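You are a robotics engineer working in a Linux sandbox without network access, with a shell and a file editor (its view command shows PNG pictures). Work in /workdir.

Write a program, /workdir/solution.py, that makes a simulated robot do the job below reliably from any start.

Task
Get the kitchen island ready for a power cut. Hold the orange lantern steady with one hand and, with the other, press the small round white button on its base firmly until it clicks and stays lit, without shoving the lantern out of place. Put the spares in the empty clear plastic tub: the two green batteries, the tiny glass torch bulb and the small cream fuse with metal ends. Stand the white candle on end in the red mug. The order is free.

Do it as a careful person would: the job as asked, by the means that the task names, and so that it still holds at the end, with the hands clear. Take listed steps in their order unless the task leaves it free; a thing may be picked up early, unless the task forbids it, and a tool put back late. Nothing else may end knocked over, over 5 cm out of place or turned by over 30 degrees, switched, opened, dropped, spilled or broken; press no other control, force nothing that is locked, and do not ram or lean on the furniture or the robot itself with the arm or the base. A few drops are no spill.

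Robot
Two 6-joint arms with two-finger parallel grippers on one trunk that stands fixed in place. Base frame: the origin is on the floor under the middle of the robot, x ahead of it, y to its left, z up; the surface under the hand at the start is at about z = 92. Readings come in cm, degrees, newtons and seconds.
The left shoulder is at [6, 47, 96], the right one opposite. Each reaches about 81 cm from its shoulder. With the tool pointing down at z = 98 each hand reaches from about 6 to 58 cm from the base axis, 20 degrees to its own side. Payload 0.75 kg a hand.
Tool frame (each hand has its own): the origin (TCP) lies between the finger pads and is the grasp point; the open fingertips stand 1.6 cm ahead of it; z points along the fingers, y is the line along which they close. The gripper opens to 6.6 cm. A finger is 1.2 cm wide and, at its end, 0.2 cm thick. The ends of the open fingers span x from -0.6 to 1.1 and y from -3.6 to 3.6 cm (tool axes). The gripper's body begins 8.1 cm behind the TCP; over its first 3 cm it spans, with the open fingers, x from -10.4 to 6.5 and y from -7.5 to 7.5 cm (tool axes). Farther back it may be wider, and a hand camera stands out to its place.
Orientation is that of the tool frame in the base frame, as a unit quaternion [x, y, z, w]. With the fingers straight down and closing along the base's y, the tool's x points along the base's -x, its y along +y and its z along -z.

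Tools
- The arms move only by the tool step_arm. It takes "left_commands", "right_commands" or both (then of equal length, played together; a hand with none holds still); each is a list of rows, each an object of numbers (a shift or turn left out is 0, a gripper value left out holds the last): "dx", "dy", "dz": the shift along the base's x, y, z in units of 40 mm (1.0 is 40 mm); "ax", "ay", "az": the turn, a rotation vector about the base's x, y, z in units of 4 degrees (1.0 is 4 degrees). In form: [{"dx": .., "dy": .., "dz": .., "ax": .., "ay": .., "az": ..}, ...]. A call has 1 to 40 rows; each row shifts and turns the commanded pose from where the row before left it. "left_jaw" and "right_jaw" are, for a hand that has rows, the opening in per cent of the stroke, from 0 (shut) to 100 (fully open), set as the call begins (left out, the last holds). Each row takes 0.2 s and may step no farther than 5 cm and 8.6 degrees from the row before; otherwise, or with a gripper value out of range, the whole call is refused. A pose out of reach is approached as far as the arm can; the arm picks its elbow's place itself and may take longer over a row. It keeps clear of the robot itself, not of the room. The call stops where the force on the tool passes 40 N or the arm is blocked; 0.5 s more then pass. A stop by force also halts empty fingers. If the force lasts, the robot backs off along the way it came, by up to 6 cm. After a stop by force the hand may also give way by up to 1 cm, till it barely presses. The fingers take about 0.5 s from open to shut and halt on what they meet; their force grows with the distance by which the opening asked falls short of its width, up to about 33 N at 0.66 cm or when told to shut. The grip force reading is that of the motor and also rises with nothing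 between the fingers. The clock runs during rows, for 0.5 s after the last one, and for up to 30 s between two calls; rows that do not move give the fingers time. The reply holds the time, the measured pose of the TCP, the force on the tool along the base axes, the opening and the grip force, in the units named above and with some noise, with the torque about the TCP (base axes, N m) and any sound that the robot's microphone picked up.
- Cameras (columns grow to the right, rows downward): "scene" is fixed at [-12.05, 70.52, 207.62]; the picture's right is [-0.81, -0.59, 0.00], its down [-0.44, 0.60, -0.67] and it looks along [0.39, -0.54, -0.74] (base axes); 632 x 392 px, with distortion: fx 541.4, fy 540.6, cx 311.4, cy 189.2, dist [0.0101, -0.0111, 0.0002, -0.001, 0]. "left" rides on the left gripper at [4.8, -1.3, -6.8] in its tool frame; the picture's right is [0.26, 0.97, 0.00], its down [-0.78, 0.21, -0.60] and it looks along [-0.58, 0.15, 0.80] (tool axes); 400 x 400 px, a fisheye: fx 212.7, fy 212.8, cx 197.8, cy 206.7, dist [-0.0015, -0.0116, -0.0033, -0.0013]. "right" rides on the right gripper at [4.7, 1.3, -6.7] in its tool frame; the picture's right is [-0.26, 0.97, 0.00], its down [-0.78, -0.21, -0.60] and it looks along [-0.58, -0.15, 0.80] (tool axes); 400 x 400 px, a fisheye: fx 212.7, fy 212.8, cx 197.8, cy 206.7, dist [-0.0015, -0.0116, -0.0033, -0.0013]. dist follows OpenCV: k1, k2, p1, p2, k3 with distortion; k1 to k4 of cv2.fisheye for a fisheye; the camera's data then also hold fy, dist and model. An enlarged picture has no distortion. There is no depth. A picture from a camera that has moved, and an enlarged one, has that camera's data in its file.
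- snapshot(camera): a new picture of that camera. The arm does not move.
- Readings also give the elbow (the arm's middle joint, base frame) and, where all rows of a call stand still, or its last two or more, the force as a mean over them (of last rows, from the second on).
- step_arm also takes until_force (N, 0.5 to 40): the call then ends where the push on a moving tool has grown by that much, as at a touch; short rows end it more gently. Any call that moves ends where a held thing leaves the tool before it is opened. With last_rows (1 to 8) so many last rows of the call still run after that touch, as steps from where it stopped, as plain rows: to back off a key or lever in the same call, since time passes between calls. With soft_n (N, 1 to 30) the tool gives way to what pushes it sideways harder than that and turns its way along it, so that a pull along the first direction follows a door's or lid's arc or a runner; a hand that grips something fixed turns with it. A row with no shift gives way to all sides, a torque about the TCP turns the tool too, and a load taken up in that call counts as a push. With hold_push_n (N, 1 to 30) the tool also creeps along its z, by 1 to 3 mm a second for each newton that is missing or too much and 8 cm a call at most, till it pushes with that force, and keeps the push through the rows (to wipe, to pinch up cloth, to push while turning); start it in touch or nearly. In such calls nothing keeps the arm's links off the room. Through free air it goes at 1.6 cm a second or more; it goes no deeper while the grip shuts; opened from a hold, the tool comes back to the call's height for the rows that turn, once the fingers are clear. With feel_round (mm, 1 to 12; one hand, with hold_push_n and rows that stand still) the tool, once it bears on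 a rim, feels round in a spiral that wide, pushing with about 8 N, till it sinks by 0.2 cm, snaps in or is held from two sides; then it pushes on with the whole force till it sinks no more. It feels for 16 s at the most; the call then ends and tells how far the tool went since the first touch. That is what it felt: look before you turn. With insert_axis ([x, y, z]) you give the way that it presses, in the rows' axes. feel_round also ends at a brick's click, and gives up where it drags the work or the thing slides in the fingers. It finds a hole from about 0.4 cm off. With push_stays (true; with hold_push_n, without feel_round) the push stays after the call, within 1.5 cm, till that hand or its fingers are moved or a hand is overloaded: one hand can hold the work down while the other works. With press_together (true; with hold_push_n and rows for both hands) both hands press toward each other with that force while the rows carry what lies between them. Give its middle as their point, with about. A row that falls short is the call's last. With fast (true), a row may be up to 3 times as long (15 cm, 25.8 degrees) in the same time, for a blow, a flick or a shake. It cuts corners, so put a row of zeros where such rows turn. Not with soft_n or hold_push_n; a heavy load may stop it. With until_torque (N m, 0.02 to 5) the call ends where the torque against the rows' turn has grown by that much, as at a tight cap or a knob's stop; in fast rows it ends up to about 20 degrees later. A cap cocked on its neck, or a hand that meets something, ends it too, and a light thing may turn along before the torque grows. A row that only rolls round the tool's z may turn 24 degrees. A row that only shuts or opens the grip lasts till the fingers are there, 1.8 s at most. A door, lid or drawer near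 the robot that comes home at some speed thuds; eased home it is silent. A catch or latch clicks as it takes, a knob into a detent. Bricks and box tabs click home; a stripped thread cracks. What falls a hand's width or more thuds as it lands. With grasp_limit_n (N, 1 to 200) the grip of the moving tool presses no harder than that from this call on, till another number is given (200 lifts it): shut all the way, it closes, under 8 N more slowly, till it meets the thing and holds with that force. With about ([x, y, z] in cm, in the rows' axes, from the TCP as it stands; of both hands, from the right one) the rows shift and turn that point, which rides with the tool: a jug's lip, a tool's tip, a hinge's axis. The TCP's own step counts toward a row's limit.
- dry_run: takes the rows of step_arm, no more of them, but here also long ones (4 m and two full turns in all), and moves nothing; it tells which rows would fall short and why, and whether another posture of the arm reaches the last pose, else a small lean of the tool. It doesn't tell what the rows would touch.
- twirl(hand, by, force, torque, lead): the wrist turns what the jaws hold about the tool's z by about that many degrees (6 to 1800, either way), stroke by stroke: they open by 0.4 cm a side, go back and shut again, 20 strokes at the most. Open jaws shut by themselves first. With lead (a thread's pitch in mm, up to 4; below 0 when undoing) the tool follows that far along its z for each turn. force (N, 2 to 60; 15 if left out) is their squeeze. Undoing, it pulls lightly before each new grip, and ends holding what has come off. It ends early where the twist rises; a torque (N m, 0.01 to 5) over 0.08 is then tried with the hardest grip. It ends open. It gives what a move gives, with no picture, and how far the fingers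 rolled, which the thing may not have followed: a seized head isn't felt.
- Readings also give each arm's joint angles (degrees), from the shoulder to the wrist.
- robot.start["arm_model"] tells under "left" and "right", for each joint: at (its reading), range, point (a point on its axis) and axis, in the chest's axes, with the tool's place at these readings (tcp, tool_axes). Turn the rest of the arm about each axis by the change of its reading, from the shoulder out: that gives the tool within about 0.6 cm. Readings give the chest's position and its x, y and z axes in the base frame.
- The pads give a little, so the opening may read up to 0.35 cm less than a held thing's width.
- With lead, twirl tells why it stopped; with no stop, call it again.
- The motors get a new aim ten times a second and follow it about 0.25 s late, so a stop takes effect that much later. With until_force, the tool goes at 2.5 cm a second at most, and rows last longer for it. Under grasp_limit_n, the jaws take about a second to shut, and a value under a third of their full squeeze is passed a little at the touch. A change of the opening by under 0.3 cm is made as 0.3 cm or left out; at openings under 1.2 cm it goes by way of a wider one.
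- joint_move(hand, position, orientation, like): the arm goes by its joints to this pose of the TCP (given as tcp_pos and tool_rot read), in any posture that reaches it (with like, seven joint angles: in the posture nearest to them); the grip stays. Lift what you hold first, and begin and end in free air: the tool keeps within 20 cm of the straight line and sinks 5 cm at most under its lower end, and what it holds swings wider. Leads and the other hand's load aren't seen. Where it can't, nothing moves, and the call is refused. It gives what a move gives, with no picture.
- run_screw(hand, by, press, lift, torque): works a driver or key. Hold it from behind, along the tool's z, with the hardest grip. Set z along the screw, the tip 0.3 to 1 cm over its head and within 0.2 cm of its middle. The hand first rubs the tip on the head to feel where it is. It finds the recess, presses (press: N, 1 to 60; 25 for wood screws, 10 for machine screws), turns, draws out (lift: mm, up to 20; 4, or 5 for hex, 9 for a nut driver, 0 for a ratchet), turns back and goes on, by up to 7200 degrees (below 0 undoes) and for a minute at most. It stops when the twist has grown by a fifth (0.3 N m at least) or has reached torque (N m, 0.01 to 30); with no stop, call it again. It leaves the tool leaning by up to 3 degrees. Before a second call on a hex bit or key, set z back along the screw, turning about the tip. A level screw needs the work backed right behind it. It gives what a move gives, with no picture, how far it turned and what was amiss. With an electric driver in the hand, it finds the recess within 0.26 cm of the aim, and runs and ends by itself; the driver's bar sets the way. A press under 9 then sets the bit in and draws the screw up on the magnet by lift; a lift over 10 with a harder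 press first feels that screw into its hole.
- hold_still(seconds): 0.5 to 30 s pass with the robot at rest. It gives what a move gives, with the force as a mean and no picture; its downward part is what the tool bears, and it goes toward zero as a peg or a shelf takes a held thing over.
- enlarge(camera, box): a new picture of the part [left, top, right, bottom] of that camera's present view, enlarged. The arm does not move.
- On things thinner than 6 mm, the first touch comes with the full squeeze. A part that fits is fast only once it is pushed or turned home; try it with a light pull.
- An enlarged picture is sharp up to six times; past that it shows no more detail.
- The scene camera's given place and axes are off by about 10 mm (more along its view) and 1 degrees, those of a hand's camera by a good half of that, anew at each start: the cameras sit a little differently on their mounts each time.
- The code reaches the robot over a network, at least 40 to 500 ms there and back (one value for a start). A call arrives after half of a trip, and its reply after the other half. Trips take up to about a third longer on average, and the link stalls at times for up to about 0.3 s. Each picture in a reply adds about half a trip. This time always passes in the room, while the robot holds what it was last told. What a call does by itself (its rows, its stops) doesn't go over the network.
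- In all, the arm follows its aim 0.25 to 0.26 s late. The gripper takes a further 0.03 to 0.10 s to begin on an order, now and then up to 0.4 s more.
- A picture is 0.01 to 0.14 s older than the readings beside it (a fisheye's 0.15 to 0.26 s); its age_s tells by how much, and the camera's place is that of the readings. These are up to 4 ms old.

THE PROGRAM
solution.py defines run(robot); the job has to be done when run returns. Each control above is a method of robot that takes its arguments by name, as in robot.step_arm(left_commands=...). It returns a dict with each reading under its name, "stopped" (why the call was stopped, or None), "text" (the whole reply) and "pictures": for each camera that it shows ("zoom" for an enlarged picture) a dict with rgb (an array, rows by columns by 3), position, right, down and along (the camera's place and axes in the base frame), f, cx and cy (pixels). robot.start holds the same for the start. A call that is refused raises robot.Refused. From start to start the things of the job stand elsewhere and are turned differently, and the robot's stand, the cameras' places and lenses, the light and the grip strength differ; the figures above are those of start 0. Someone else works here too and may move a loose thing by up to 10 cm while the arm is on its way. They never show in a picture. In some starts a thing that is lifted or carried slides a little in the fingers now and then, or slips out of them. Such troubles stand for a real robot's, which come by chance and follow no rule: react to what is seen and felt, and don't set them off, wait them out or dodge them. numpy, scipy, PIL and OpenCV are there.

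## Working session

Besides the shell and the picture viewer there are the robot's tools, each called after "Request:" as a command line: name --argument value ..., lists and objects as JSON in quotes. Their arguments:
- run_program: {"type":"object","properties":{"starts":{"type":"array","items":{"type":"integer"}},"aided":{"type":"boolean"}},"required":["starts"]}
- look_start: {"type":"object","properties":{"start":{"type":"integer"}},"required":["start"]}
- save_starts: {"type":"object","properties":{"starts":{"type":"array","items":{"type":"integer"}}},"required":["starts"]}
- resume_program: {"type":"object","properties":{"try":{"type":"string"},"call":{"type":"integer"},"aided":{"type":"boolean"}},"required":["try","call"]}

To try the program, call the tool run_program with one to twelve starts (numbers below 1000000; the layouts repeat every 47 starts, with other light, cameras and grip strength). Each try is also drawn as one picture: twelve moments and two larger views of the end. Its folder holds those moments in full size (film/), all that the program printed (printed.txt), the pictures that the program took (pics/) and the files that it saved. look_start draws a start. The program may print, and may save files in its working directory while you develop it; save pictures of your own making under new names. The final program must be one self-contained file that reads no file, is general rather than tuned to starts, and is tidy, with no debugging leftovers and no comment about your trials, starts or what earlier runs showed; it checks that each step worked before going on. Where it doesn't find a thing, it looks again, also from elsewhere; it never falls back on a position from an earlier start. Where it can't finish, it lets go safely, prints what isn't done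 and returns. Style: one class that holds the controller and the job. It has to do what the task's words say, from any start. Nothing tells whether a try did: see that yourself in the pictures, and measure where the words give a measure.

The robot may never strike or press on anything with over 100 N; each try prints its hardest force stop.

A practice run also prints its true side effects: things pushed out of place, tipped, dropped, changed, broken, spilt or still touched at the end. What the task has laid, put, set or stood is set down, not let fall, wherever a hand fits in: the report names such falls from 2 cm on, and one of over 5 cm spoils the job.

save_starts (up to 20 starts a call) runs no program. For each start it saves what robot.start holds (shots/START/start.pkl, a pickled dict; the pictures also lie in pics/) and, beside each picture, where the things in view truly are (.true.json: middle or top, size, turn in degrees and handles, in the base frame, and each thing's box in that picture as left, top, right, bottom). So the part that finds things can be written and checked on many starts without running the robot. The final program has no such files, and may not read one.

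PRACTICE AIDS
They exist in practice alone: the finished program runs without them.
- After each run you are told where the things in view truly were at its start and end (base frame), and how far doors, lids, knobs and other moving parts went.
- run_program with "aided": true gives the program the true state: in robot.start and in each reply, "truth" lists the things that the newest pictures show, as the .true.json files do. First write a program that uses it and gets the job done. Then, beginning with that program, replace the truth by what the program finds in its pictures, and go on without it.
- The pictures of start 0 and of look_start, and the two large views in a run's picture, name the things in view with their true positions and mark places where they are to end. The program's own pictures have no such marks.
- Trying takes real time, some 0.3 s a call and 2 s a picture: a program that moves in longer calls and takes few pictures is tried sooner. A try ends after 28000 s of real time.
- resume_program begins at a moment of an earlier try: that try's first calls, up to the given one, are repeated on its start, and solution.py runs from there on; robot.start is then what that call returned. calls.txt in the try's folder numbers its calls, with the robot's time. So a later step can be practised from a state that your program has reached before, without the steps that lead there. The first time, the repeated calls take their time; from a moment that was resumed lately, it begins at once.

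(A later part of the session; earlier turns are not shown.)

```bash
cd /workdir; cat src/20_views.py
```

```text
# ------------------------------------------------------- cameras and chart

def make_view(picture):
    """A picture with its camera; seen marks the pixels that show the room."""
    rgb = picture["rgb"]
    return SimpleNamespace(
        rgb=rgb, seen=np.ones(rgb.shape[:2], np.uint8), cues={}, white=None,
        position=np.array(picture["position"], float),
        axes=Rotation.from_matrix(np.stack([picture[a] for a in ("right", "down", "along")], 1)).as_matrix(),
        focal=np.array([picture["f"], picture.get("fy", picture["f"])]),
        centre=np.array([picture["cx"], picture["cy"]]),
        model=picture.get("model"), dist=picture.get("dist"))


def moved(view, change):
    """The view with its camera shifted and turned."""
    return SimpleNamespace(**{**vars(view), "position": view.position + change[:3],
                              "axes": turn(change[3:]) @ view.axes})


def project(view, points):
    x, y, z = np.moveaxis((points - view.position) @ view.axes, -1, 0)
    k = view.dist
    if view.model == "fisheye":
        off = np.hypot(x, y) + 1e-9
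        angle = np.minimum(np.arctan2(off, z), 1.5)
        a2 = angle ** 2
        scale = angle * (1 + a2 * (k[0] + a2 * (k[1] + a2 * (k[2] + a2 * k[3])))) / off
        x, y = x * scale, y * scale
    else:
        x, y = x / np.maximum(z, 0.1), y / np.maximum(z, 0.1)
        if view.model == "radial":
            r2 = np.minimum(x * x + y * y, 2)
            scale = 1 + r2 * (k[0] + r2 * (k[1] + r2 * k[4]))
            x, y = (x * scale + 2 * k[2] * x * y + k[3] * (r2 + 2 * x * x),
                    y * scale + k[2] * (r2 + 2 * y * y) + 2 * k[3] * x * y)
    return view.centre + view.focal * np.stack([x, y], axis=-1)


def sample(image, pixels):
    """An image's values at some pixels; zero outside it."""
    count = pixels.size // 2
    grid = np.resize(np.clip(pixels, -9, 9999).astype(np.float32), (count // 256 + 1, 256, 2))
    values = cv2.remap(image.astype(np.float32, copy=False), grid, None, cv2.INTER_LINEAR)
    return values.reshape((-1,) + image.shape[2:])[:count].reshape(pixels.shape[:-1] + image.shape[2:])


def blur(image, sigma):
    return cv2.GaussianBlur(image.astype(np.float32, copy=False), (0, 0), sigma)


def masked_blur(image, mask, sigma):
    return blur(image * mask, sigma) / (blur(mask, sigma) + 1e-3)


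def grow(mask, radius):
    """A mask widened by some pixels, or narrowed if the radius is negative."""
    kernel = cv2.getStructuringElement(cv2.MORPH_ELLIPSE, (2 * abs(radius) + 1,) * 2)
    return (cv2.dilate if radius > 0 else cv2.erode)(mask.astype(np.uint8), kernel)


def paint(canvas, pixels, value):
    """Fills the convex outline of some pixels."""
    hull = cv2.convexHull(np.round(np.clip(pixels, -3000, 3000) * 16).astype(np.int32))
    cv2.fillConvexPoly(canvas, hull, value, cv2.LINE_8, 4)


def finger_outline(side, opening):
    """Points along the edges of one finger, in the tool frame."""
    back = np.linspace(0, 7.5, 16)
    spread = np.minimum(TIP_HALF_WIDTH + 0.36 * back, 2.9)
    middle = TIP[0] * (1 - back / 7.5)
    faces = (0.05 * back, np.minimum(0.15 + 0.43 * back, 2.7))
    return np.vstack([np.stack([middle + edge * spread, side * (opening / 2 + face), TIP[2] - back], 1)
                      for edge in (-1, 1) for face in faces])


def plane_grid(low, shape, height=0.0, cell=CELL):
    x, y = np.meshgrid(*(low[i] + cell * np.arange(shape[i]) for i in (0, 1)), indexing="ij")
    return np.stack([x, y, np.full_like(x, TOP + height)], axis=-1)


def footprint(view, slope=2.2):
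    """The window of the chart that a view shows well, its points, pixels and valid cells."""
    coarse = plane_grid(CHART_LOW, np.array(CHART_SHAPE) // 12, cell=12 * CELL)

    def shown(points):
        pixels, ray = project(view, points), points - view.position
        return pixels, (sample(view.seen, pixels) > 0.99) & (length(ray[..., :2]) < -slope * ray[..., 2])

    cells = 12 * np.argwhere(shown(coarse)[1])
    if len(cells) < 8:
        return None
    low, high = np.maximum(cells.min(0) - 12, 0), np.minimum(cells.max(0) + 12, CHART_SHAPE)
    points = plane_grid(CHART_LOW + CELL * low, high - low)
    return (slice(low[0], high[0]), slice(low[1], high[1])), points, *shown(points)


def worktop_colour(view):
    """The colour of the worktop in a view: the commonest bright, greyish one on its plane."""
    points = plane_grid(WORK_LOW, (WORK_HIGH - WORK_LOW).astype(int) * 2, cell=0.5)
    pixels = project(view, points)
    colours = sample(view.rgb, pixels)[sample(view.seen, pixels) > 0.99]
    if len(colours) < 200:
        colours = view.rgb[view.seen > 0].astype(float)
    level = colours.mean(1)
    grey = np.ptp(colours, axis=1) < 0.33 * level + 1
    if grey.sum() < 50:
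        return np.full(3, 170.0)
    return np.median(colours[grey & (level > 0.72 * np.percentile(level[grey], 85))], axis=0)


def tones(view):
    """Per pixel and relative to the worktop: log brightness, log red/green and log green/blue."""
    if "tones" not in view.cues:
        logs = np.log((view.rgb + np.float32(6)) / (view.white + 6).astype(np.float32))
        view.cues["tones"] = np.stack([np.log(np.exp(logs).mean(2)), logs[..., 0] - logs[..., 1],
                                       logs[..., 1] - logs[..., 2]], axis=-1)
    return view.cues["tones"]


def grain(view):
    """The worktop's grain as seen from above: window, points, pixels, pattern and valid cells."""
    found = footprint(view)
    if found is None:
        return None
    window, points, pixels, valid = found
    tone = sample(tones(view), pixels)
    soft = blur(tone, 1.5)
    valid = grow(valid & (soft[..., 0] > -0.85) & (length(soft[..., 1:]) < 0.17), -2).astype(np.float32)
    detail = masked_blur(tone[..., 0], valid, 1.2) - masked_blur(tone[..., 0], valid, 5)
    strength = np.sqrt(masked_blur(detail ** 2, valid, 12) + 5e-5)
    return window, points, pixels, np.clip(detail / strength, -2, 2) * valid, valid


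def match_grain(chart, view, search, half):
    """Finds patches of a view in the chart. Gives where they seem to lie, where they do, and their number."""
    found = grain(view)
    if found is None:
        return np.zeros((0, 3)), np.zeros((0, 3)), 0
    window, points, _, pattern, valid = found
    padded = cv2.copyMakeBorder(chart, *[search + half] * 4, cv2.BORDER_CONSTANT, value=0)
    usable = cv2.blur(valid * (chart[window] != 0), (2 * half,) * 2, borderType=cv2.BORDER_CONSTANT) > 0.65
    usable[:half], usable[-half:], usable[:, :half], usable[:, -half:] = False, False, False, False
    stride = int(np.clip(np.sqrt(usable.sum() / 220), half // 2, 40))
    tried = stride * np.argwhere(usable[::stride, ::stride])
    seems, lies = [], []
    for i, j in tried:
        patch = pattern[i - half:i + half, j - half:j + half]
        row, col, size = i + window[0].start, j + window[1].start, 2 * (search + half)
        fit = cv2.matchTemplate(padded[row:row + size, col:col + size], patch, cv2.TM_CCORR)
        a, b = np.unravel_index(fit.argmax(), fit.shape)
        if 0 < min(a, b) and max(a, b) < 2 * search and fit[a, b] > 0.3 * np.sum(patch ** 2):
            fine = [(low - high) / (2 * (low - 2 * peak + high) - 1e-9)
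                    for low, peak, high in (fit[a - 1:a + 2, b], fit[a, b - 1:b + 2])]
            seems.append(points[i, j])
            lies.append(points[i, j] + CELL * np.array([a - search + fine[0], b - search + fine[1], 0]))
    return np.array(seems), np.array(lies), len(tried)


def register(chart, view, doubt):
    """Corrects a hand camera's pose by the chart, or gives None if the match is poor.

    doubt is how many times the usual error the pose may be off.
    """
    change, spread = np.zeros(6), doubt * np.array([0.5, 0.5, 0.5, 1.0, 1.0, 1.0])
    for search, half, tolerance in ((int(20 * doubt), 18, 0.2 + 0.1 * doubt), (9, 13, 0.2), (4, 13, 0.15)):
        guess = moved(view, change)
        seems, lies, tried = match_grain(chart, guess, search, half)
        if len(seems) < 10:
            return None
        agree = cv2.findHomography(seems[:, :2], lies[:, :2], cv2.RANSAC, tolerance, maxIters=6000)[1].ravel() > 0
        if agree.sum() < 10:
            return None
        points, pixels = lies[agree], project(guess, seems[agree])
        change = least_squares(lambda c: np.r_[(project(moved(view, c), points) - pixels).ravel() / 1.5, c / spread],
                               change, loss="soft_l1", f_scale=0.5).x
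    fixed = moved(view, change)
    misfit = np.median(length(project(fixed, points) - pixels))
    if len(points) < max(14, 0.45 * tried) or misfit > 1.5 or np.abs(change / spread).max() > 5:
        return None
    fixed.points, fixed.pixels = points, pixels
    return fixed


def finger_corners(opening):
    """The corners of both fingertips that face the hand camera, in the tool frame."""
    return np.array([TIP + [TIP_HALF_WIDTH, side * (opening / 2 + 0.1), 0] for side in (-1, 1)])


def camera_offset(views, opening):
    """How far a hand camera sits from its given place, judged by where it sees the open fingertips.

    The views are given in the tool frame. Only the fingers are dark in all of them.
    """
    level = np.max([tones(view)[..., 0] for view in views], axis=0)
    level = cv2.resize(np.exp(np.minimum(level, 0)), None, fx=4, fy=4, interpolation=cv2.INTER_CUBIC)
    view, corners, found = views[0], finger_corners(opening), []
    blobs = cv2.connectedComponents(grow(grow(level < 0.55, -3), 3))[1]
    for side, corner in zip((-1, 1), corners):
        expected = project(view, corner)
        edges = unit(project(view, corner + np.array([[-1, 0, 0], [0.36, 0.43 * side, -1]])) - expected)
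        rows, cols = np.nonzero(blobs)
        pixels = (np.stack([cols, rows], 1) - 1.5) / 4
        labels = blobs[rows, cols]
        body = length(pixels - project(view, corner + [0, 0.9 * side, -2.5])) < 45
        if not body.any():
            return None
        pixels = pixels[(labels == np.bincount(labels[body]).argmax()) & (length(pixels - expected) < 60)]
        if not len(pixels):
            return None
        ahead = pixels @ -unit(edges.sum(0))
        found.append(pixels[ahead > ahead.max() - 0.3].mean(0))
    fit = least_squares(lambda shift: (project(view, corners - shift) - found).ravel(), np.zeros(3))
    return fit.x if np.abs(fit.fun).max() < 2.5 and length(fit.x) < 2.2 else None


def front_edge(view):
    """The x of the worktop's edge that faces the robot, beyond which the darker floor shows."""
    points = plane_grid([CHART_LOW[0], -50], (170, 400), cell=0.25)
    pixels = project(view, points)
    levels, seen = np.exp(sample(tones(view), pixels)[..., 0]), sample(view.seen, pixels) > 0.99
    profile = [np.percentile(row[shown], 65) if shown.sum() > 20 else 0 for row, shown in zip(levels, seen)]
    return points[np.argmin(np.cumsum(np.minimum(profile, 1) - 0.76)), 0, 0]


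def spaced(low, high, size):
    """Where to begin pieces of a size so that they cover a range and overlap a little."""
    count = max(1, int(np.ceil((high - low - 0.06 * size) / (0.94 * size))))
    return np.linspace(low, high - size, count) if count > 1 else [(low + high - size) / 2]


def mosaic(tiles, whole):
    """Joins enlargements of one camera, evening out their exposure by its whole picture."""
    focal = tiles[0].focal
    corners = np.array([(corner - tile.centre) / tile.focal * focal for tile in tiles
                        for corner in (np.zeros(2), np.array(tile.rgb.shape[1::-1]))])
    centre, size = -corners.min(0), tuple(np.ptp(corners, axis=0).astype(int).tolist())
    total, weight = np.zeros(size[::-1] + (3,), np.float32), np.zeros(size[::-1], np.float32)
    for tile in tiles:
        rows, cols = tile.rgb.shape[:2]
        pixels = np.stack(np.meshgrid(np.arange(8, cols, 8), np.arange(8, rows, 8)), axis=-1).astype(float)
        rays = np.dstack([(pixels - tile.centre) / tile.focal, np.ones(pixels.shape[:2])]) @ tile.axes.T
        own, wanted = sample(blur(tile.rgb, 2), pixels), sample(whole.rgb, project(whole, tile.position + 100 * rays))
        usable = (own.min(2) > 40) & (own.max(2) < 245) & (wanted.min(2) > 40)
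        gain = np.median(wanted[usable] / own[usable], axis=0) if usable.sum() > 20 else np.ones(3)
        scale = focal / tile.focal
        warp = np.c_[np.diag(scale), centre - scale * tile.centre]
        inside = np.minimum.outer(np.minimum(np.arange(rows), np.arange(rows)[::-1]),
                                  np.minimum(np.arange(cols), np.arange(cols)[::-1]))
        share = cv2.warpAffine(np.clip(inside - 2, 0, 20).astype(np.float32), warp, size)
        total += share[..., None] * cv2.warpAffine((tile.rgb * gain).astype(np.float32), warp, size, flags=cv2.INTER_CUBIC)
        weight += share
    return SimpleNamespace(**{**vars(tiles[0]), "centre": centre, "seen": (weight > 0).astype(np.uint8),
                              "rgb": np.clip(total / np.maximum(weight, 1e-6)[..., None], 0, None)})
```

```bash
cd /workdir; cat src/35_find.py; awk '$1>=183 && $1<=200 || $1>=263 && $1<=290' runs/024_start21/log.txt | grep -E "jaw|bear|before|let_go" | cut -c1-170
```

```text
# ---------------------------------------------------------- finding things

def ramp(value, low, high):
    return np.clip((value - low) / (high - low), 0, 1)


# How much a pixel has of each colour, from its log brightness, red/green and green/blue.
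COLOURS = {
    "orange": lambda level, red, yellow: ramp(red, 0.22, 0.48) * ramp(yellow, 0.02, 0.25) * ramp(level, -1.9, -1.3),
    "red": lambda level, red, yellow: ramp(red, 0.15, 0.55) * ramp(yellow - 0.2 * red, 0.12, -0.08),
    "green": lambda level, red, yellow: ramp(red, -0.12, -0.4),
    "black": lambda level, red, yellow: ramp(level, -0.6, -1.5) * ramp(np.hypot(red, yellow), 0.7, 0.3),
    "brass": lambda level, red, yellow: ramp(yellow - 0.4 * level, 0.15, 0.6) * ramp(red, 0.65, 0.45) * ramp(red, -0.25, -0.05),
    "cream": lambda level, red, yellow: ramp(yellow, 0.0, 0.16) * ramp(level, -0.35, -0.05) * ramp(red, 0.35, 0.2),
    "white": lambda level, red, yellow: 3 * ramp(level, -0.15, 0.7) * ramp(np.hypot(red, yellow), 0.35, 0.2),
    "pale": lambda level, red, yellow: ramp(red, 0.45, 0.22) * ramp(level, -1.5, -1.0),
    "wax": lambda level, red, yellow: ramp(red, 0.4, 0.2) * ramp(level, -1.1, -0.6) * ramp(yellow, -0.06, 0.0),
    "wood": lambda level, red, yellow: ramp(red, 0.08, 0.22) * ramp(red, 0.55, 0.4) * ramp(yellow, 0.1, 0.27) * ramp(level, -1.3, -0.9),
    "haze": lambda level, red, yellow: 2.5 * ramp(red + yellow, 0.08, -0.17) * ramp(np.hypot(red, yellow), 0.4, 0.25)
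    * ramp(level, -0.9, -0.6),
}

# How each kind looks, as cylinders (colour, weight, from, to, radius) in its own frame.
LOOKS = {
    "lantern": [("orange", 3, (0, 0, 19.4), (0, 0, 20.4), 5.3), ("orange", 3, (0, 0, 0.2), (0, 0, 10.6), 5.95),
                ("black", 1, (-3, 0, BAR), (3, 0, BAR), 0.5), ("black", 0.5, (-4.1, 0, 21), (-4.1, 0, 25.4), 0.5),
                ("black", 0.5, (4.1, 0, 21), (4.1, 0, 25.4), 0.5), ("wood", 0.7, (8.1, 0, 2.6), (10.9, 0, 2.6), 1.0),
                ("pale", 0.3, (7.2, 0, 3.6), (7.2, 0, 8), 0.5), ("pale", 0.7, (0, -6, 4.5), BUTTON, 0.95)],
    "mug": [("red", 4, (0, 0, 0.3), (0, 0, 9), 3.85), ("red", 0.5, (4.4, 0, 7.5), (6.8, 0, 7.5), 0.55),
            ("red", 0.5, (7.2, 0, 3), (7.2, 0, 7), 0.5)],
    "tub": [("haze", 1, (0, 0, 0.3), (0, 0, TUB_HEIGHT), TUB_CORNER - 0.15)],
    "battery": [("green", 3, (0, 0, 0), (0, 0, 5.9), 1.68), ("pale", 0.5, (0, 0, 5.9), (0, 0, 6.1), 0.45)],
    "lying battery": [("green", 1, (-2.95, 0, 1.7), (2.95, 0, 1.7), 1.68)],
    "fuse": [("brass", 1, (1.4, 0, 0.7), (2.5, 0, 0.7), 0.68), ("brass", 1, (-2.5, 0, 0.7), (-1.4, 0, 0.7), 0.68),
             ("cream", 1.5, (-1.4, 0, 0.7), (1.4, 0, 0.7), 0.7)],
    "bulb": [("brass", 1.5, (-1.4, 0, 0.45), (-0.2, 0, 0.45), 0.46), ("white", 1, (0, 0, 0.6), (1.15, 0, 0.6), 0.52)],
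    "candle": [("white", 3, (-8, 0, 1.05), (8, 0, 1.05), 1.03), ("white", 1, (-8, 0, 1.05), (-6.5, 0, 1.05), 1.03),
               ("white", 1, (6.5, 0, 1.05), (8, 0, 1.05), 1.03)],
    "standing candle": [("wax", 1, (0, 0, 6.5), (0, 0, 9.5), 1.03)],
}
LOOKS["button"] = LOOKS["lantern"][-1:]

# The least likeness that counts as a find.
ENOUGH = {"lantern": 0.35, "mug": 0.28, "tub": 0.44, "battery": 0.33, "lying battery": 0.4, "fuse": 0.33,
          "bulb": 0.46, "candle": 0.55, "standing candle": 0.25, "button": 0.45}


def colour_map(view, colour):
    """Per pixel: how much it has of a colour, and whether it shows the room."""
    if colour not in view.cues:
        view.cues[colour] = np.dstack([COLOURS[colour](*np.moveaxis(tones(view), -1, 0)), view.seen]).astype(np.float32)
    return view.cues[colour]


def silhouette(start, end, radius, eyes, straight):
    """Points on a cylinder's outline as each eye sees it, the ways out of it there, and their shares of it.

    With straight, the cylinder is widened to a box with round corners.
    """
    axis, middle, size = unit(end - start), (start + end) / 2, length(end - start)
    along = ((eyes - middle) @ axis)[:, None, None]
    aside = (eyes - middle)[:, None] - along * axis
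    front = unit(aside)
    side = np.cross(axis, front)
    half = np.arccos(np.minimum((radius + straight) / length(aside)[..., None], 1))
    arc = np.linspace(-1, 1, 25 if straight else 13)[1::2, None]
    count = int(np.clip(size / radius, 2, 6))
    pieces = []
    for sign in (-1, 1):
        faces = sign * along > size / 2
        span = np.where(faces, np.pi - half, half)
        angle = np.pi * faces + span * arc
        spokes = np.cos(angle) * front + np.sin(angle) * side
        pieces.append((sign * size / 2 * axis, spokes, np.cross(axis, spokes) * (radius + straight) * 2 * span / len(arc)))
        spokes = np.repeat(np.cos(half) * front + sign * np.sin(half) * side, count, axis=1)
        pieces.append((np.linspace(-size / 2, size / 2, 2 * count + 1)[1::2, None] * axis, spokes,
                       np.broadcast_to(axis * size / count * (half > 0), spokes.shape)))
    offsets = np.hstack([shift + radius * spokes + straight * np.clip(2 * spokes, -1, 1) for shift, spokes, _ in pieces])
    across = np.cross(np.hstack([piece[2] for piece in pieces]), unit(middle + offsets - eyes[:, None]))
    shares = length(across)
    return (middle + offsets, unit(across) * np.sign(np.sum(across * offsets, axis=-1, keepdims=True)),
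            shares / (shares.sum(1, keepdims=True) + 1e-9))


def contrast(view, part, origins, facings, slack, straight=0.0):
    """For poses of a part: its colour's contrast across its outline, and how much of that the view shows."""
    colour, _, start, end, radius = part
    eyes = np.einsum("ni,nij->nj", view.position - origins, facings)
    points, outward, shares = silhouette(np.array(start, float), np.array(end, float), radius, eyes, straight)
    pixel = length(eyes - start)[:, None, None] / view.focal[0]
    step = np.minimum(np.maximum(slack, 1.5 * pixel), 0.8 * (radius + straight))
    inner, outer = (sample(colour_map(view, colour), project(view, origins[:, None] + ends @ np.swapaxes(facings, 1, 2)))
                    for ends in (points - step * outward, points + np.maximum(step, slack) * outward))
    shown = shares * inner[..., 1] * outer[..., 1] * np.minimum(0.3 * (radius + straight) / pixel[..., 0], 1)
    return np.sum(shown * np.clip(inner[..., 0] - outer[..., 0], -1, 1), axis=1), shown.sum(1)


def likeness(kind, views, origins, facings, slack):
    """How well a kind of thing at some poses fits the views, from 0 to 1."""
    score = 0
    for part in LOOKS[kind]:
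        fits, shown = np.array([contrast(view, part, origins, facings, slack, TUB_STRAIGHT * (kind == "tub"))
                                for view in views]).swapaxes(0, 1)
        trust = 0.3 + np.clip(fits / (shown + 0.05), 0, 1)
        score += part[1] * np.sum(trust * fits, axis=0) / np.maximum(np.sum(trust * shown, axis=0), 0.5)
    return score / sum(part[1] for part in LOOKS[kind])


def agreement(thing, views):
    """How well a thing's main part fits the view that it fits worst."""
    fits, shown = np.hstack([contrast(view, LOOKS[thing.kind][0], thing.centre[None], about(2, [thing.yaw]), 0.3) for view in views])
    return np.min((fits + 0.1) / (shown + 0.15))


def size_of(kind):
    """The radius of a kind's main part, and how far its parts stand out from its middle."""
    if kind == "tub":
        return TUB_STRAIGHT, TUB_STRAIGHT + TUB_CORNER
    return LOOKS[kind][0][4], max(length(np.array(end[:2], float)) for part in LOOKS[kind] for end in part[2:4]) + 0.5


def climb(score, spread, slack, finest, random):
    """Finds the small change that scores best, by drawing changes round the best ones so far."""
    change = np.zeros(len(spread))
    for share in (1, 0.75, 0.55, 0.4, 0.3, 0.2):
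        changes = change + share * np.array(spread) * random.normal(size=(150, len(spread)))
        scores = score(changes, max(share * slack, finest))
        weights = np.exp(50 * (scores - scores.max()))
        change = weights @ changes / weights.sum()
    return change, float(score(change[None], 1.5 * finest)[0])


def settle(thing, views, spread, random, free_height=False, both_ends=True):
    """The thing at the pose nearby that fits the views best. The candle moves lengthwise only if both ends show."""
    kind, (radius, extent) = thing.kind, size_of(thing.kind)
    middle = on(thing, LOOKS[kind][0][2:4]).mean(0)
    views = [view for view in views if unit(middle - view.position) @ view.axes[:, 2] > 0.3]
    if not views:
        return make_thing(kind, thing.centre, thing.yaw)
    spreads = [3 * both_ends if kind == "candle" else 1, 1, free_height, 0 if kind in ("battery", "standing candle", "button") else 57 / extent]
    change, score = climb(
        lambda c, slack: likeness(kind, views, on(thing, c[:, :3]), about(2, thing.yaw + c[:, 3]), slack) - 0.01 * c[:, 2] ** 2,
        spread * np.array(spreads), 0.6 * spread, min(0.2 * radius, 0.3), random)
    return make_thing(kind, on(thing, change[:3]), wrap(thing.yaw + change[3]), score)


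def likeliest(kind, views, low, high, free, random):
    """The best fit of a kind of thing in a part of the worktop, or None; free tells which spots to try."""
    colour, _, start, end, _ = LOOKS[kind][0]
    radius, extent = size_of(kind)
    cell, core = min(0.7 * radius, 1.2), (np.array(start) + end) / 2
    spots = plane_grid(low, ((high - low) / cell).astype(int) + 1, core[2], cell)
    values = np.array([sample(colour_map(view, colour), project(view, spots)) for view in views])
    amount = np.sum(values[..., 0] * values[..., 1], axis=0) / (values[..., 1].sum(0) + 0.5)
    strength = (blur(amount, 0.4 * radius / cell) - 0.8 * blur(amount, 2 * radius / cell))[free(spots)]
    yaws = np.linspace(0, 360, int(np.clip(4 * extent / cell, 1, 24)), endpoint=False)
    cores = spots[free(spots)][np.argsort(-strength)[:int(2500 * cell ** -1.5 / len(yaws))]]

    def turned(cores, yaws, slack):
        origins, yaws = (cores[:, None] - about(2, yaws) @ core).reshape(-1, 3), np.tile(yaws, len(cores))
        return origins, yaws, likeness(kind, views, origins, about(2, yaws), slack)

    found = []
    origins, yaws, scores = turned(cores, yaws, 0.8 * cell) if len(cores) else (None, None, np.zeros(1))
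    while len(found) < 6 and scores.max() > 0.1:
        best = scores.argmax()
        thing = settle(make_thing(kind, origins[best], yaws[best]), views, 0.7 * cell, random)
        scores[length(origins - origins[best]) < 1.5 * radius + 0.3 * extent] = 0
        rivals = turned(on(thing, [core]), thing.yaw + np.arange(0, 360, 7.5), 0.5 * cell)
        best = rivals[2].argmax()
        found += [thing, settle(make_thing(kind, rivals[0][best], rivals[1][best]), views, 0.3 * cell, random)]
    return max(found, key=lambda thing: thing.score, default=None)


def facing_evidence(lantern, views):
    """How surely the views show the lantern's crank and button on this side rather than the opposite one."""
    facings, evidence = about(2, lantern.yaw + np.array([0, 180])), np.zeros(2)
    for part in LOOKS["lantern"][-3:]:
        for view in views:
            fits, shown = contrast(view, part, np.array([lantern.centre] * 2), facings, 0.35)
            toward = unit(view.position - lantern.centre - facings @ part[3]) * (facings @ unit(np.multiply(part[3], [1, 1, 0])))
            evidence += part[1] * (fits - 0.35 * shown) * ramp(toward.sum(1), 0.1, 0.3)
    return evidence[0] - evidence[1]


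def hiding(view, things):
    """A view in which what some things cover counts as unseen."""
    seen = view.seen.copy()
    for thing in things:
        for start, end, radius in SHAPES[thing.kind]:
            ends = on(thing, [start, end])
            rims = np.vstack([ring(tip, ends[1] - ends[0], radius + 0.2) for tip in ends])
            if (unit(rims - view.position) @ view.axes[:, 2]).min() > 0:
                paint(seen, project(view, rims), 0)
    return SimpleNamespace(**{**vars(view), "seen": seen, "cues": {"tones": tones(view)}})


def wick_contrast(view, tip, outward):
    """How clearly a view shows a short, thin line that stands out from a candle's end."""
    across = unit(np.cross(outward, tip - view.position))
    along, aside = np.arange(-0.8, 2.4, 0.04)[:, None, None], np.linspace(-0.45, 0.45, 31)[:, None]
    tone = sample(tones(view), project(view, tip + along * outward + aside * across)) * [1, 2, 3]
    tone = cv2.blur(tone, (1, 7))
    left, right = tone[:, 3:-3] - tone[:, :-6], tone[:, 3:-3] - tone[:, 6:]
    ridge = np.maximum(length(left + right) - length(left - right), 0)
    return max(np.max(ridge[first:first + 8].min(0) - ridge[first + 28:first + 42].mean(0)) for first in range(8, 36))
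 184    422s    jaw right 3.8 -> 3.81 F 0.1 tip [ 26.91 -47.31  27.19] z [ 0.36  0.01 -0.93] q [ -1. -35.  94.   1. 100.  -1.]
 190    433s    jaw right 0 -> 0.68 F 31.1 tip [ 55.02 -13.5   25.52] z [ 0.1   0.9  -0.41] q [17. 30. 46. 59. 76. 22.]
 194    437s   bear [0. 0. 6.] moved [0.05 0.05 0.07] F [  4.32   0.71 -13.77] [([53.6, -14.7, 105.5], -4.0, 0), -0.0]
 198    457s  before set down [([53.4, -14.3, 105.4], -106.0, 0), -0.0] 0.68
 200    460s  bear [0. 0. 0.] moved [0.01 0.   0.  ] F [4.91 5.28 3.61] [([53.4, -14.3, 105.4], -106.0, 0), -0.0]
 269    593s    jaw right 0 -> 0.95 F 31.5 tip [ 54.43 -15.48  26.34] z [ 0.9  -0.42  0.09] q [ 55.  29.  66.  84. -80.   7.]
 273    597s   bear [0. 0. 6.] moved [ 0.02 -0.1   0.04] F [ -4.46  -5.71 -14.98] [([53.5, -14.3, 105.5], -107.0, 0), -0.0]
 277    617s   before set down [([53.3, -13.9, 105.4], -41.0, 0), -0.0] 0.99
 279    620s   bear [0. 0. 0.] moved [ 0.01  0.01 -0.02] F [0.26 0.28 6.86] [([53.3, -13.9, 105.4], -41.0, 0), -0.0]
 280    622s    jaw right 3.8 -> 3.77 F 0.1 tip [ 54.43 -13.18  26.24] z [0.21 0.97 0.1 ] q [ 16.  21.  79. -78. -64. 166.]
 283    626s   let_go_of_handle [([53.3, -13.9, 105.4], -41.0, 0), -0.0]
```

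```bash
cd /workdir; python3 - <<'E'
import ast,re,collections
src=open('dev/job.py').read(); t=ast.parse(src)
names=collections.Counter(n.id for n in ast.walk(t) if isinstance(n,ast.Name) and isinstance(n.ctx,ast.Load))
attrs=collections.Counter(n.attr for n in ast.walk(t) if isinstance(n,ast.Attribute) and isinstance(n.ctx,ast.Load))
for n in ast.walk(t):
    if isinstance(n,ast.FunctionDef):
        if not names[n.name] and not attrs[n.name] and n.name not in('run','__init__'): print('unused def',n.name)
        loads={x.id for x in ast.walk(n) if isinstance(x,ast.Name) and isinstance(x.ctx,ast.Load)}
        for a in n.args.args:
            if a.arg not in loads: print('unused arg',n.name,a.arg)
        for x in ast.walk(n):
            if isinstance(x,ast.Name) and isinstance(x.ctx,ast.Store) and x.id not in loads and x.id!='_': print('unused local',n.name,x.id)
for n in t.body:
    if isinstance(n,ast.Assign):
        for x in ast.walk(n):
            if isinstance(x,ast.Name) and isinstance(x.ctx,ast.Store) and not names[x.id]: print('unused const',x.id)
    if isinstance(n,(ast.Import,ast.ImportFrom)):
        for a in n.names:
            if not names[(a.asname or a.name)]: print('unused import',a.name)
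for n in ast.walk(t):
    if isinstance(n,ast.Call) and getattr(n.func,'id','')=='SimpleNamespace':
        for k in n.keywords:
            if k.arg and not attrs[k.arg]: print('unused field',k.arg)
L=src.split('\n'); print(len(L),'lines; >120:',sum(len(l)>120 for l in L),'>130:',sum(len(l)>130 for l in L),max(map(len,L)))
print([ (n.name) for n in ast.walk(t) if isinstance(n,ast.FunctionDef) and not ast.get_docstring(n) and n.end_lineno-n.lineno>5])
E
```

```text
unused arg solve self
unused arg aim_for self
unused arg gaps self
unused arg tool_of self
unused arg mug_places self
unused arg report self
unused import minimize
unused field facing
2009 lines; >120: 43 >130: 4 144
['project', '__init__', 'clear', 'placed']
```

```bash
cd /workdir; for f in src/*.py; do awk -v f=$(basename $f) 'length>120{print f":"NR": "$0}' $f; done
```

```text
10_geom.py:154:     return way * arm.friction * [0.2, 0.14 + 0.018 * reach, 0.45, 0.3, 0.3, 0.3] - [0, 0.3 + 0.018 * reach, 0.3, 0, 0.1, 0]
20_views.py:254:         total += share[..., None] * cv2.warpAffine((tile.rgb * gain).astype(np.float32), warp, size, flags=cv2.INTER_CUBIC)
30_things.py:79:         return np.minimum(box_distance(FREE_DEPTH - depth, height - 10), box_distance(FREE_DEPTH + 14 - depth, height - 45))
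35_find.py:15:     "brass": lambda level, red, yellow: ramp(yellow - 0.4 * level, 0.15, 0.6) * ramp(red, 0.65, 0.45) * ramp(red, -0.25, -0.05),
35_find.py:20:     "wood": lambda level, red, yellow: ramp(red, 0.08, 0.22) * ramp(red, 0.55, 0.4) * ramp(yellow, 0.1, 0.27) * ramp(level, -1.3, -0.9),
35_find.py:76:         pieces.append((sign * size / 2 * axis, spokes, np.cross(axis, spokes) * (radius + straight) * 2 * span / len(arc)))
35_find.py:80:     offsets = np.hstack([shift + radius * spokes + straight * np.clip(2 * spokes, -1, 1) for shift, spokes, _ in pieces])
35_find.py:94:     inner, outer = (sample(colour_map(view, colour), project(view, origins[:, None] + ends @ np.swapaxes(facings, 1, 2)))
35_find.py:113:     fits, shown = np.hstack([contrast(view, LOOKS[thing.kind][0], thing.centre[None], about(2, [thing.yaw]), 0.3) for view in views])
35_find.py:142:     spreads = [3 * both_ends if kind == "candle" else 1, 1, free_height, 0 if kind in ("battery", "standing candle", "button") else 57 / extent]
35_find.py:144:         lambda c, slack: likeness(kind, views, on(thing, c[:, :3]), about(2, thing.yaw + c[:, 3]), slack) - 0.01 * c[:, 2] ** 2,
35_find.py:183:             toward = unit(view.position - lantern.centre - facings @ part[3]) * (facings @ unit(np.multiply(part[3], [1, 1, 0])))
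40_ctrl.py:112:         """Makes the fingertips exert a force on what they touch, at a posture. It stops short if the strain reads high."""
40_ctrl.py:205:             return (tcp[:, 0] > inward).all() and (tcp[:, 2] > upward).all() and (self.gaps(arm, q, solids) > needed).all()
50_see.py:83:         arm.offsets = least_squares(lambda offsets: np.r_[(misfit(offsets) / POSE_SPREAD).ravel(), offsets / JOINT_SPREAD],
50_see.py:92:             steep = length((points - view.position)[..., :2]) < (view.position[2] - TOP) * (2.2 if view.model is None else 1.2)
60_track.py:10:         return [thing for thing in self.things if thing.home and kind == ("mug" if thing.kind.endswith("candle") else "tub")]
60_track.py:23:         taken = [cylinder(*on(thing, part[:2]), part[2]) for thing in self.besides(without) for part in SHAPES[thing.kind]]
60_track.py:27:         thing = likeliest(kind, views, low, high, lambda spots: clearance(spots[..., None, :], 0, taken) > 0.4, self.random)
60_track.py:39:         return max(filter(None, found), key=lambda thing: agreement(thing, views) + 0.1 * (thing.kind == "battery"), default=None)
60_track.py:73:                 views += [view for view in [self.scene_view(plane_grid(corner, size.astype(int) // 2 + 1, cell=2))] if view]
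60_track.py:90:         views = self.unhidden(filter(None, views), [thing] + self.contents(thing.kind) * (thing.kind == "tub"), thing.centre)
60_track.py:103:         return self.scene_view(thing.centre + [[x, y, z] for x in (-reach, reach) for y in (-reach, reach) for z in (0, height)],
60_track.py:118:         """Looks at both ends of the candle until the wick shows, and turns the candle's frame so that x points to it."""
70_carry.py:22:             apart = np.min([length((origins + centre)[:, None, :2] - spots[:, :2]) for centre in centres.swapaxes(0, 1)], axis=0)
70_carry.py:46:         return among(SimpleNamespace(tcp=tcp, tool=tool, back=back, way=way.swapaxes(0, 1), cost=cost), np.isfinite(cost))
70_carry.py:57:         cost = cost + sum(6 * np.exp(-(length(origin - tried) / 2.5) ** 2) for tried in (arm.held.tried if arm.held else []))
70_carry.py:63:         return SimpleNamespace(arm=arm, grasp=among(grasp, best), origin=origin[best], facing=facing[best], tcp=tcp[best],
70_carry.py:101:         """Lowers a load to a pose, or up to some cm beyond it, until it is felt to rest. Gives its height above the pose."""
70_carry.py:136:         if self.lower(arm, tcp, place.tool, {"candle": 0.9, "battery": 0.2}.get(thing.kind, 0)) > 0.8 and len(tried) == 1:
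70_carry.py:152:                 plan = cheapest(self.plan_place(arm, thing, self.rate_grasps(arm, thing, self.solids(arm), count=count), target)
70_carry.py:180:             arm = next((arm for arm in self.arms if arm.held), None) or self.pick(self.obtain(kind), [container, nearby])
70_carry.py:189:         above = self.look_at(arm, container.centre + 4 * UP, 18, slant=20, without=[container] + self.contents(container.kind))
80_lantern.py:17:                 holds = self.rate_grasps(holder, lantern, others + body + presser_solids, 3, count // 3 + 3000, lifting=False)
80_lantern.py:20:                                                  grasp=among(holds, holds.cost.argmin()), cost=cost[best] + holds.cost.min()))
80_lantern.py:37:                       for lift in rooms if rooms[lift].min() > needed and (lift or length(shift) < 0.8 + abs(swing) / 40)]
80_lantern.py:46:         centres = (self.lantern_place or lantern).centre + distances[:, None] * heading(self.random.uniform(0, 360, len(yaws)))
80_lantern.py:73:         """The grasp with which an arm takes the lantern farthest and most easily along its way, from a step of it on."""
80_lantern.py:87:             ends = going[able & (np.minimum(comfort(arm, down), comfort(arm, away)) > 0) & shift.rests[step] & (step > first)]
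80_lantern.py:88:             costs[step, ends] = (5 + grasp.cost[ends] + 6 * grasp.tool[ends, 2, 1] ** 2 + strain[ends]) / (step - first + 1e-3)
80_lantern.py:129:             if length(goal.centre - lantern.centre) < within + 0.15 * strokes and abs(wrap(goal.yaw - lantern.yaw)) < 10 + strokes:
80_lantern.py:147:         self.drive(arm, self.solve(arm, tcps, turns @ tool, np.sign(self.joints(arm)[4]))[1:], pace=0.4 if shift.lift else 0.9)
90_main.py:46:             for name, step in (("put the lantern back as it stood", self.restore_lantern), ("clear the hands", self.unload)):
```

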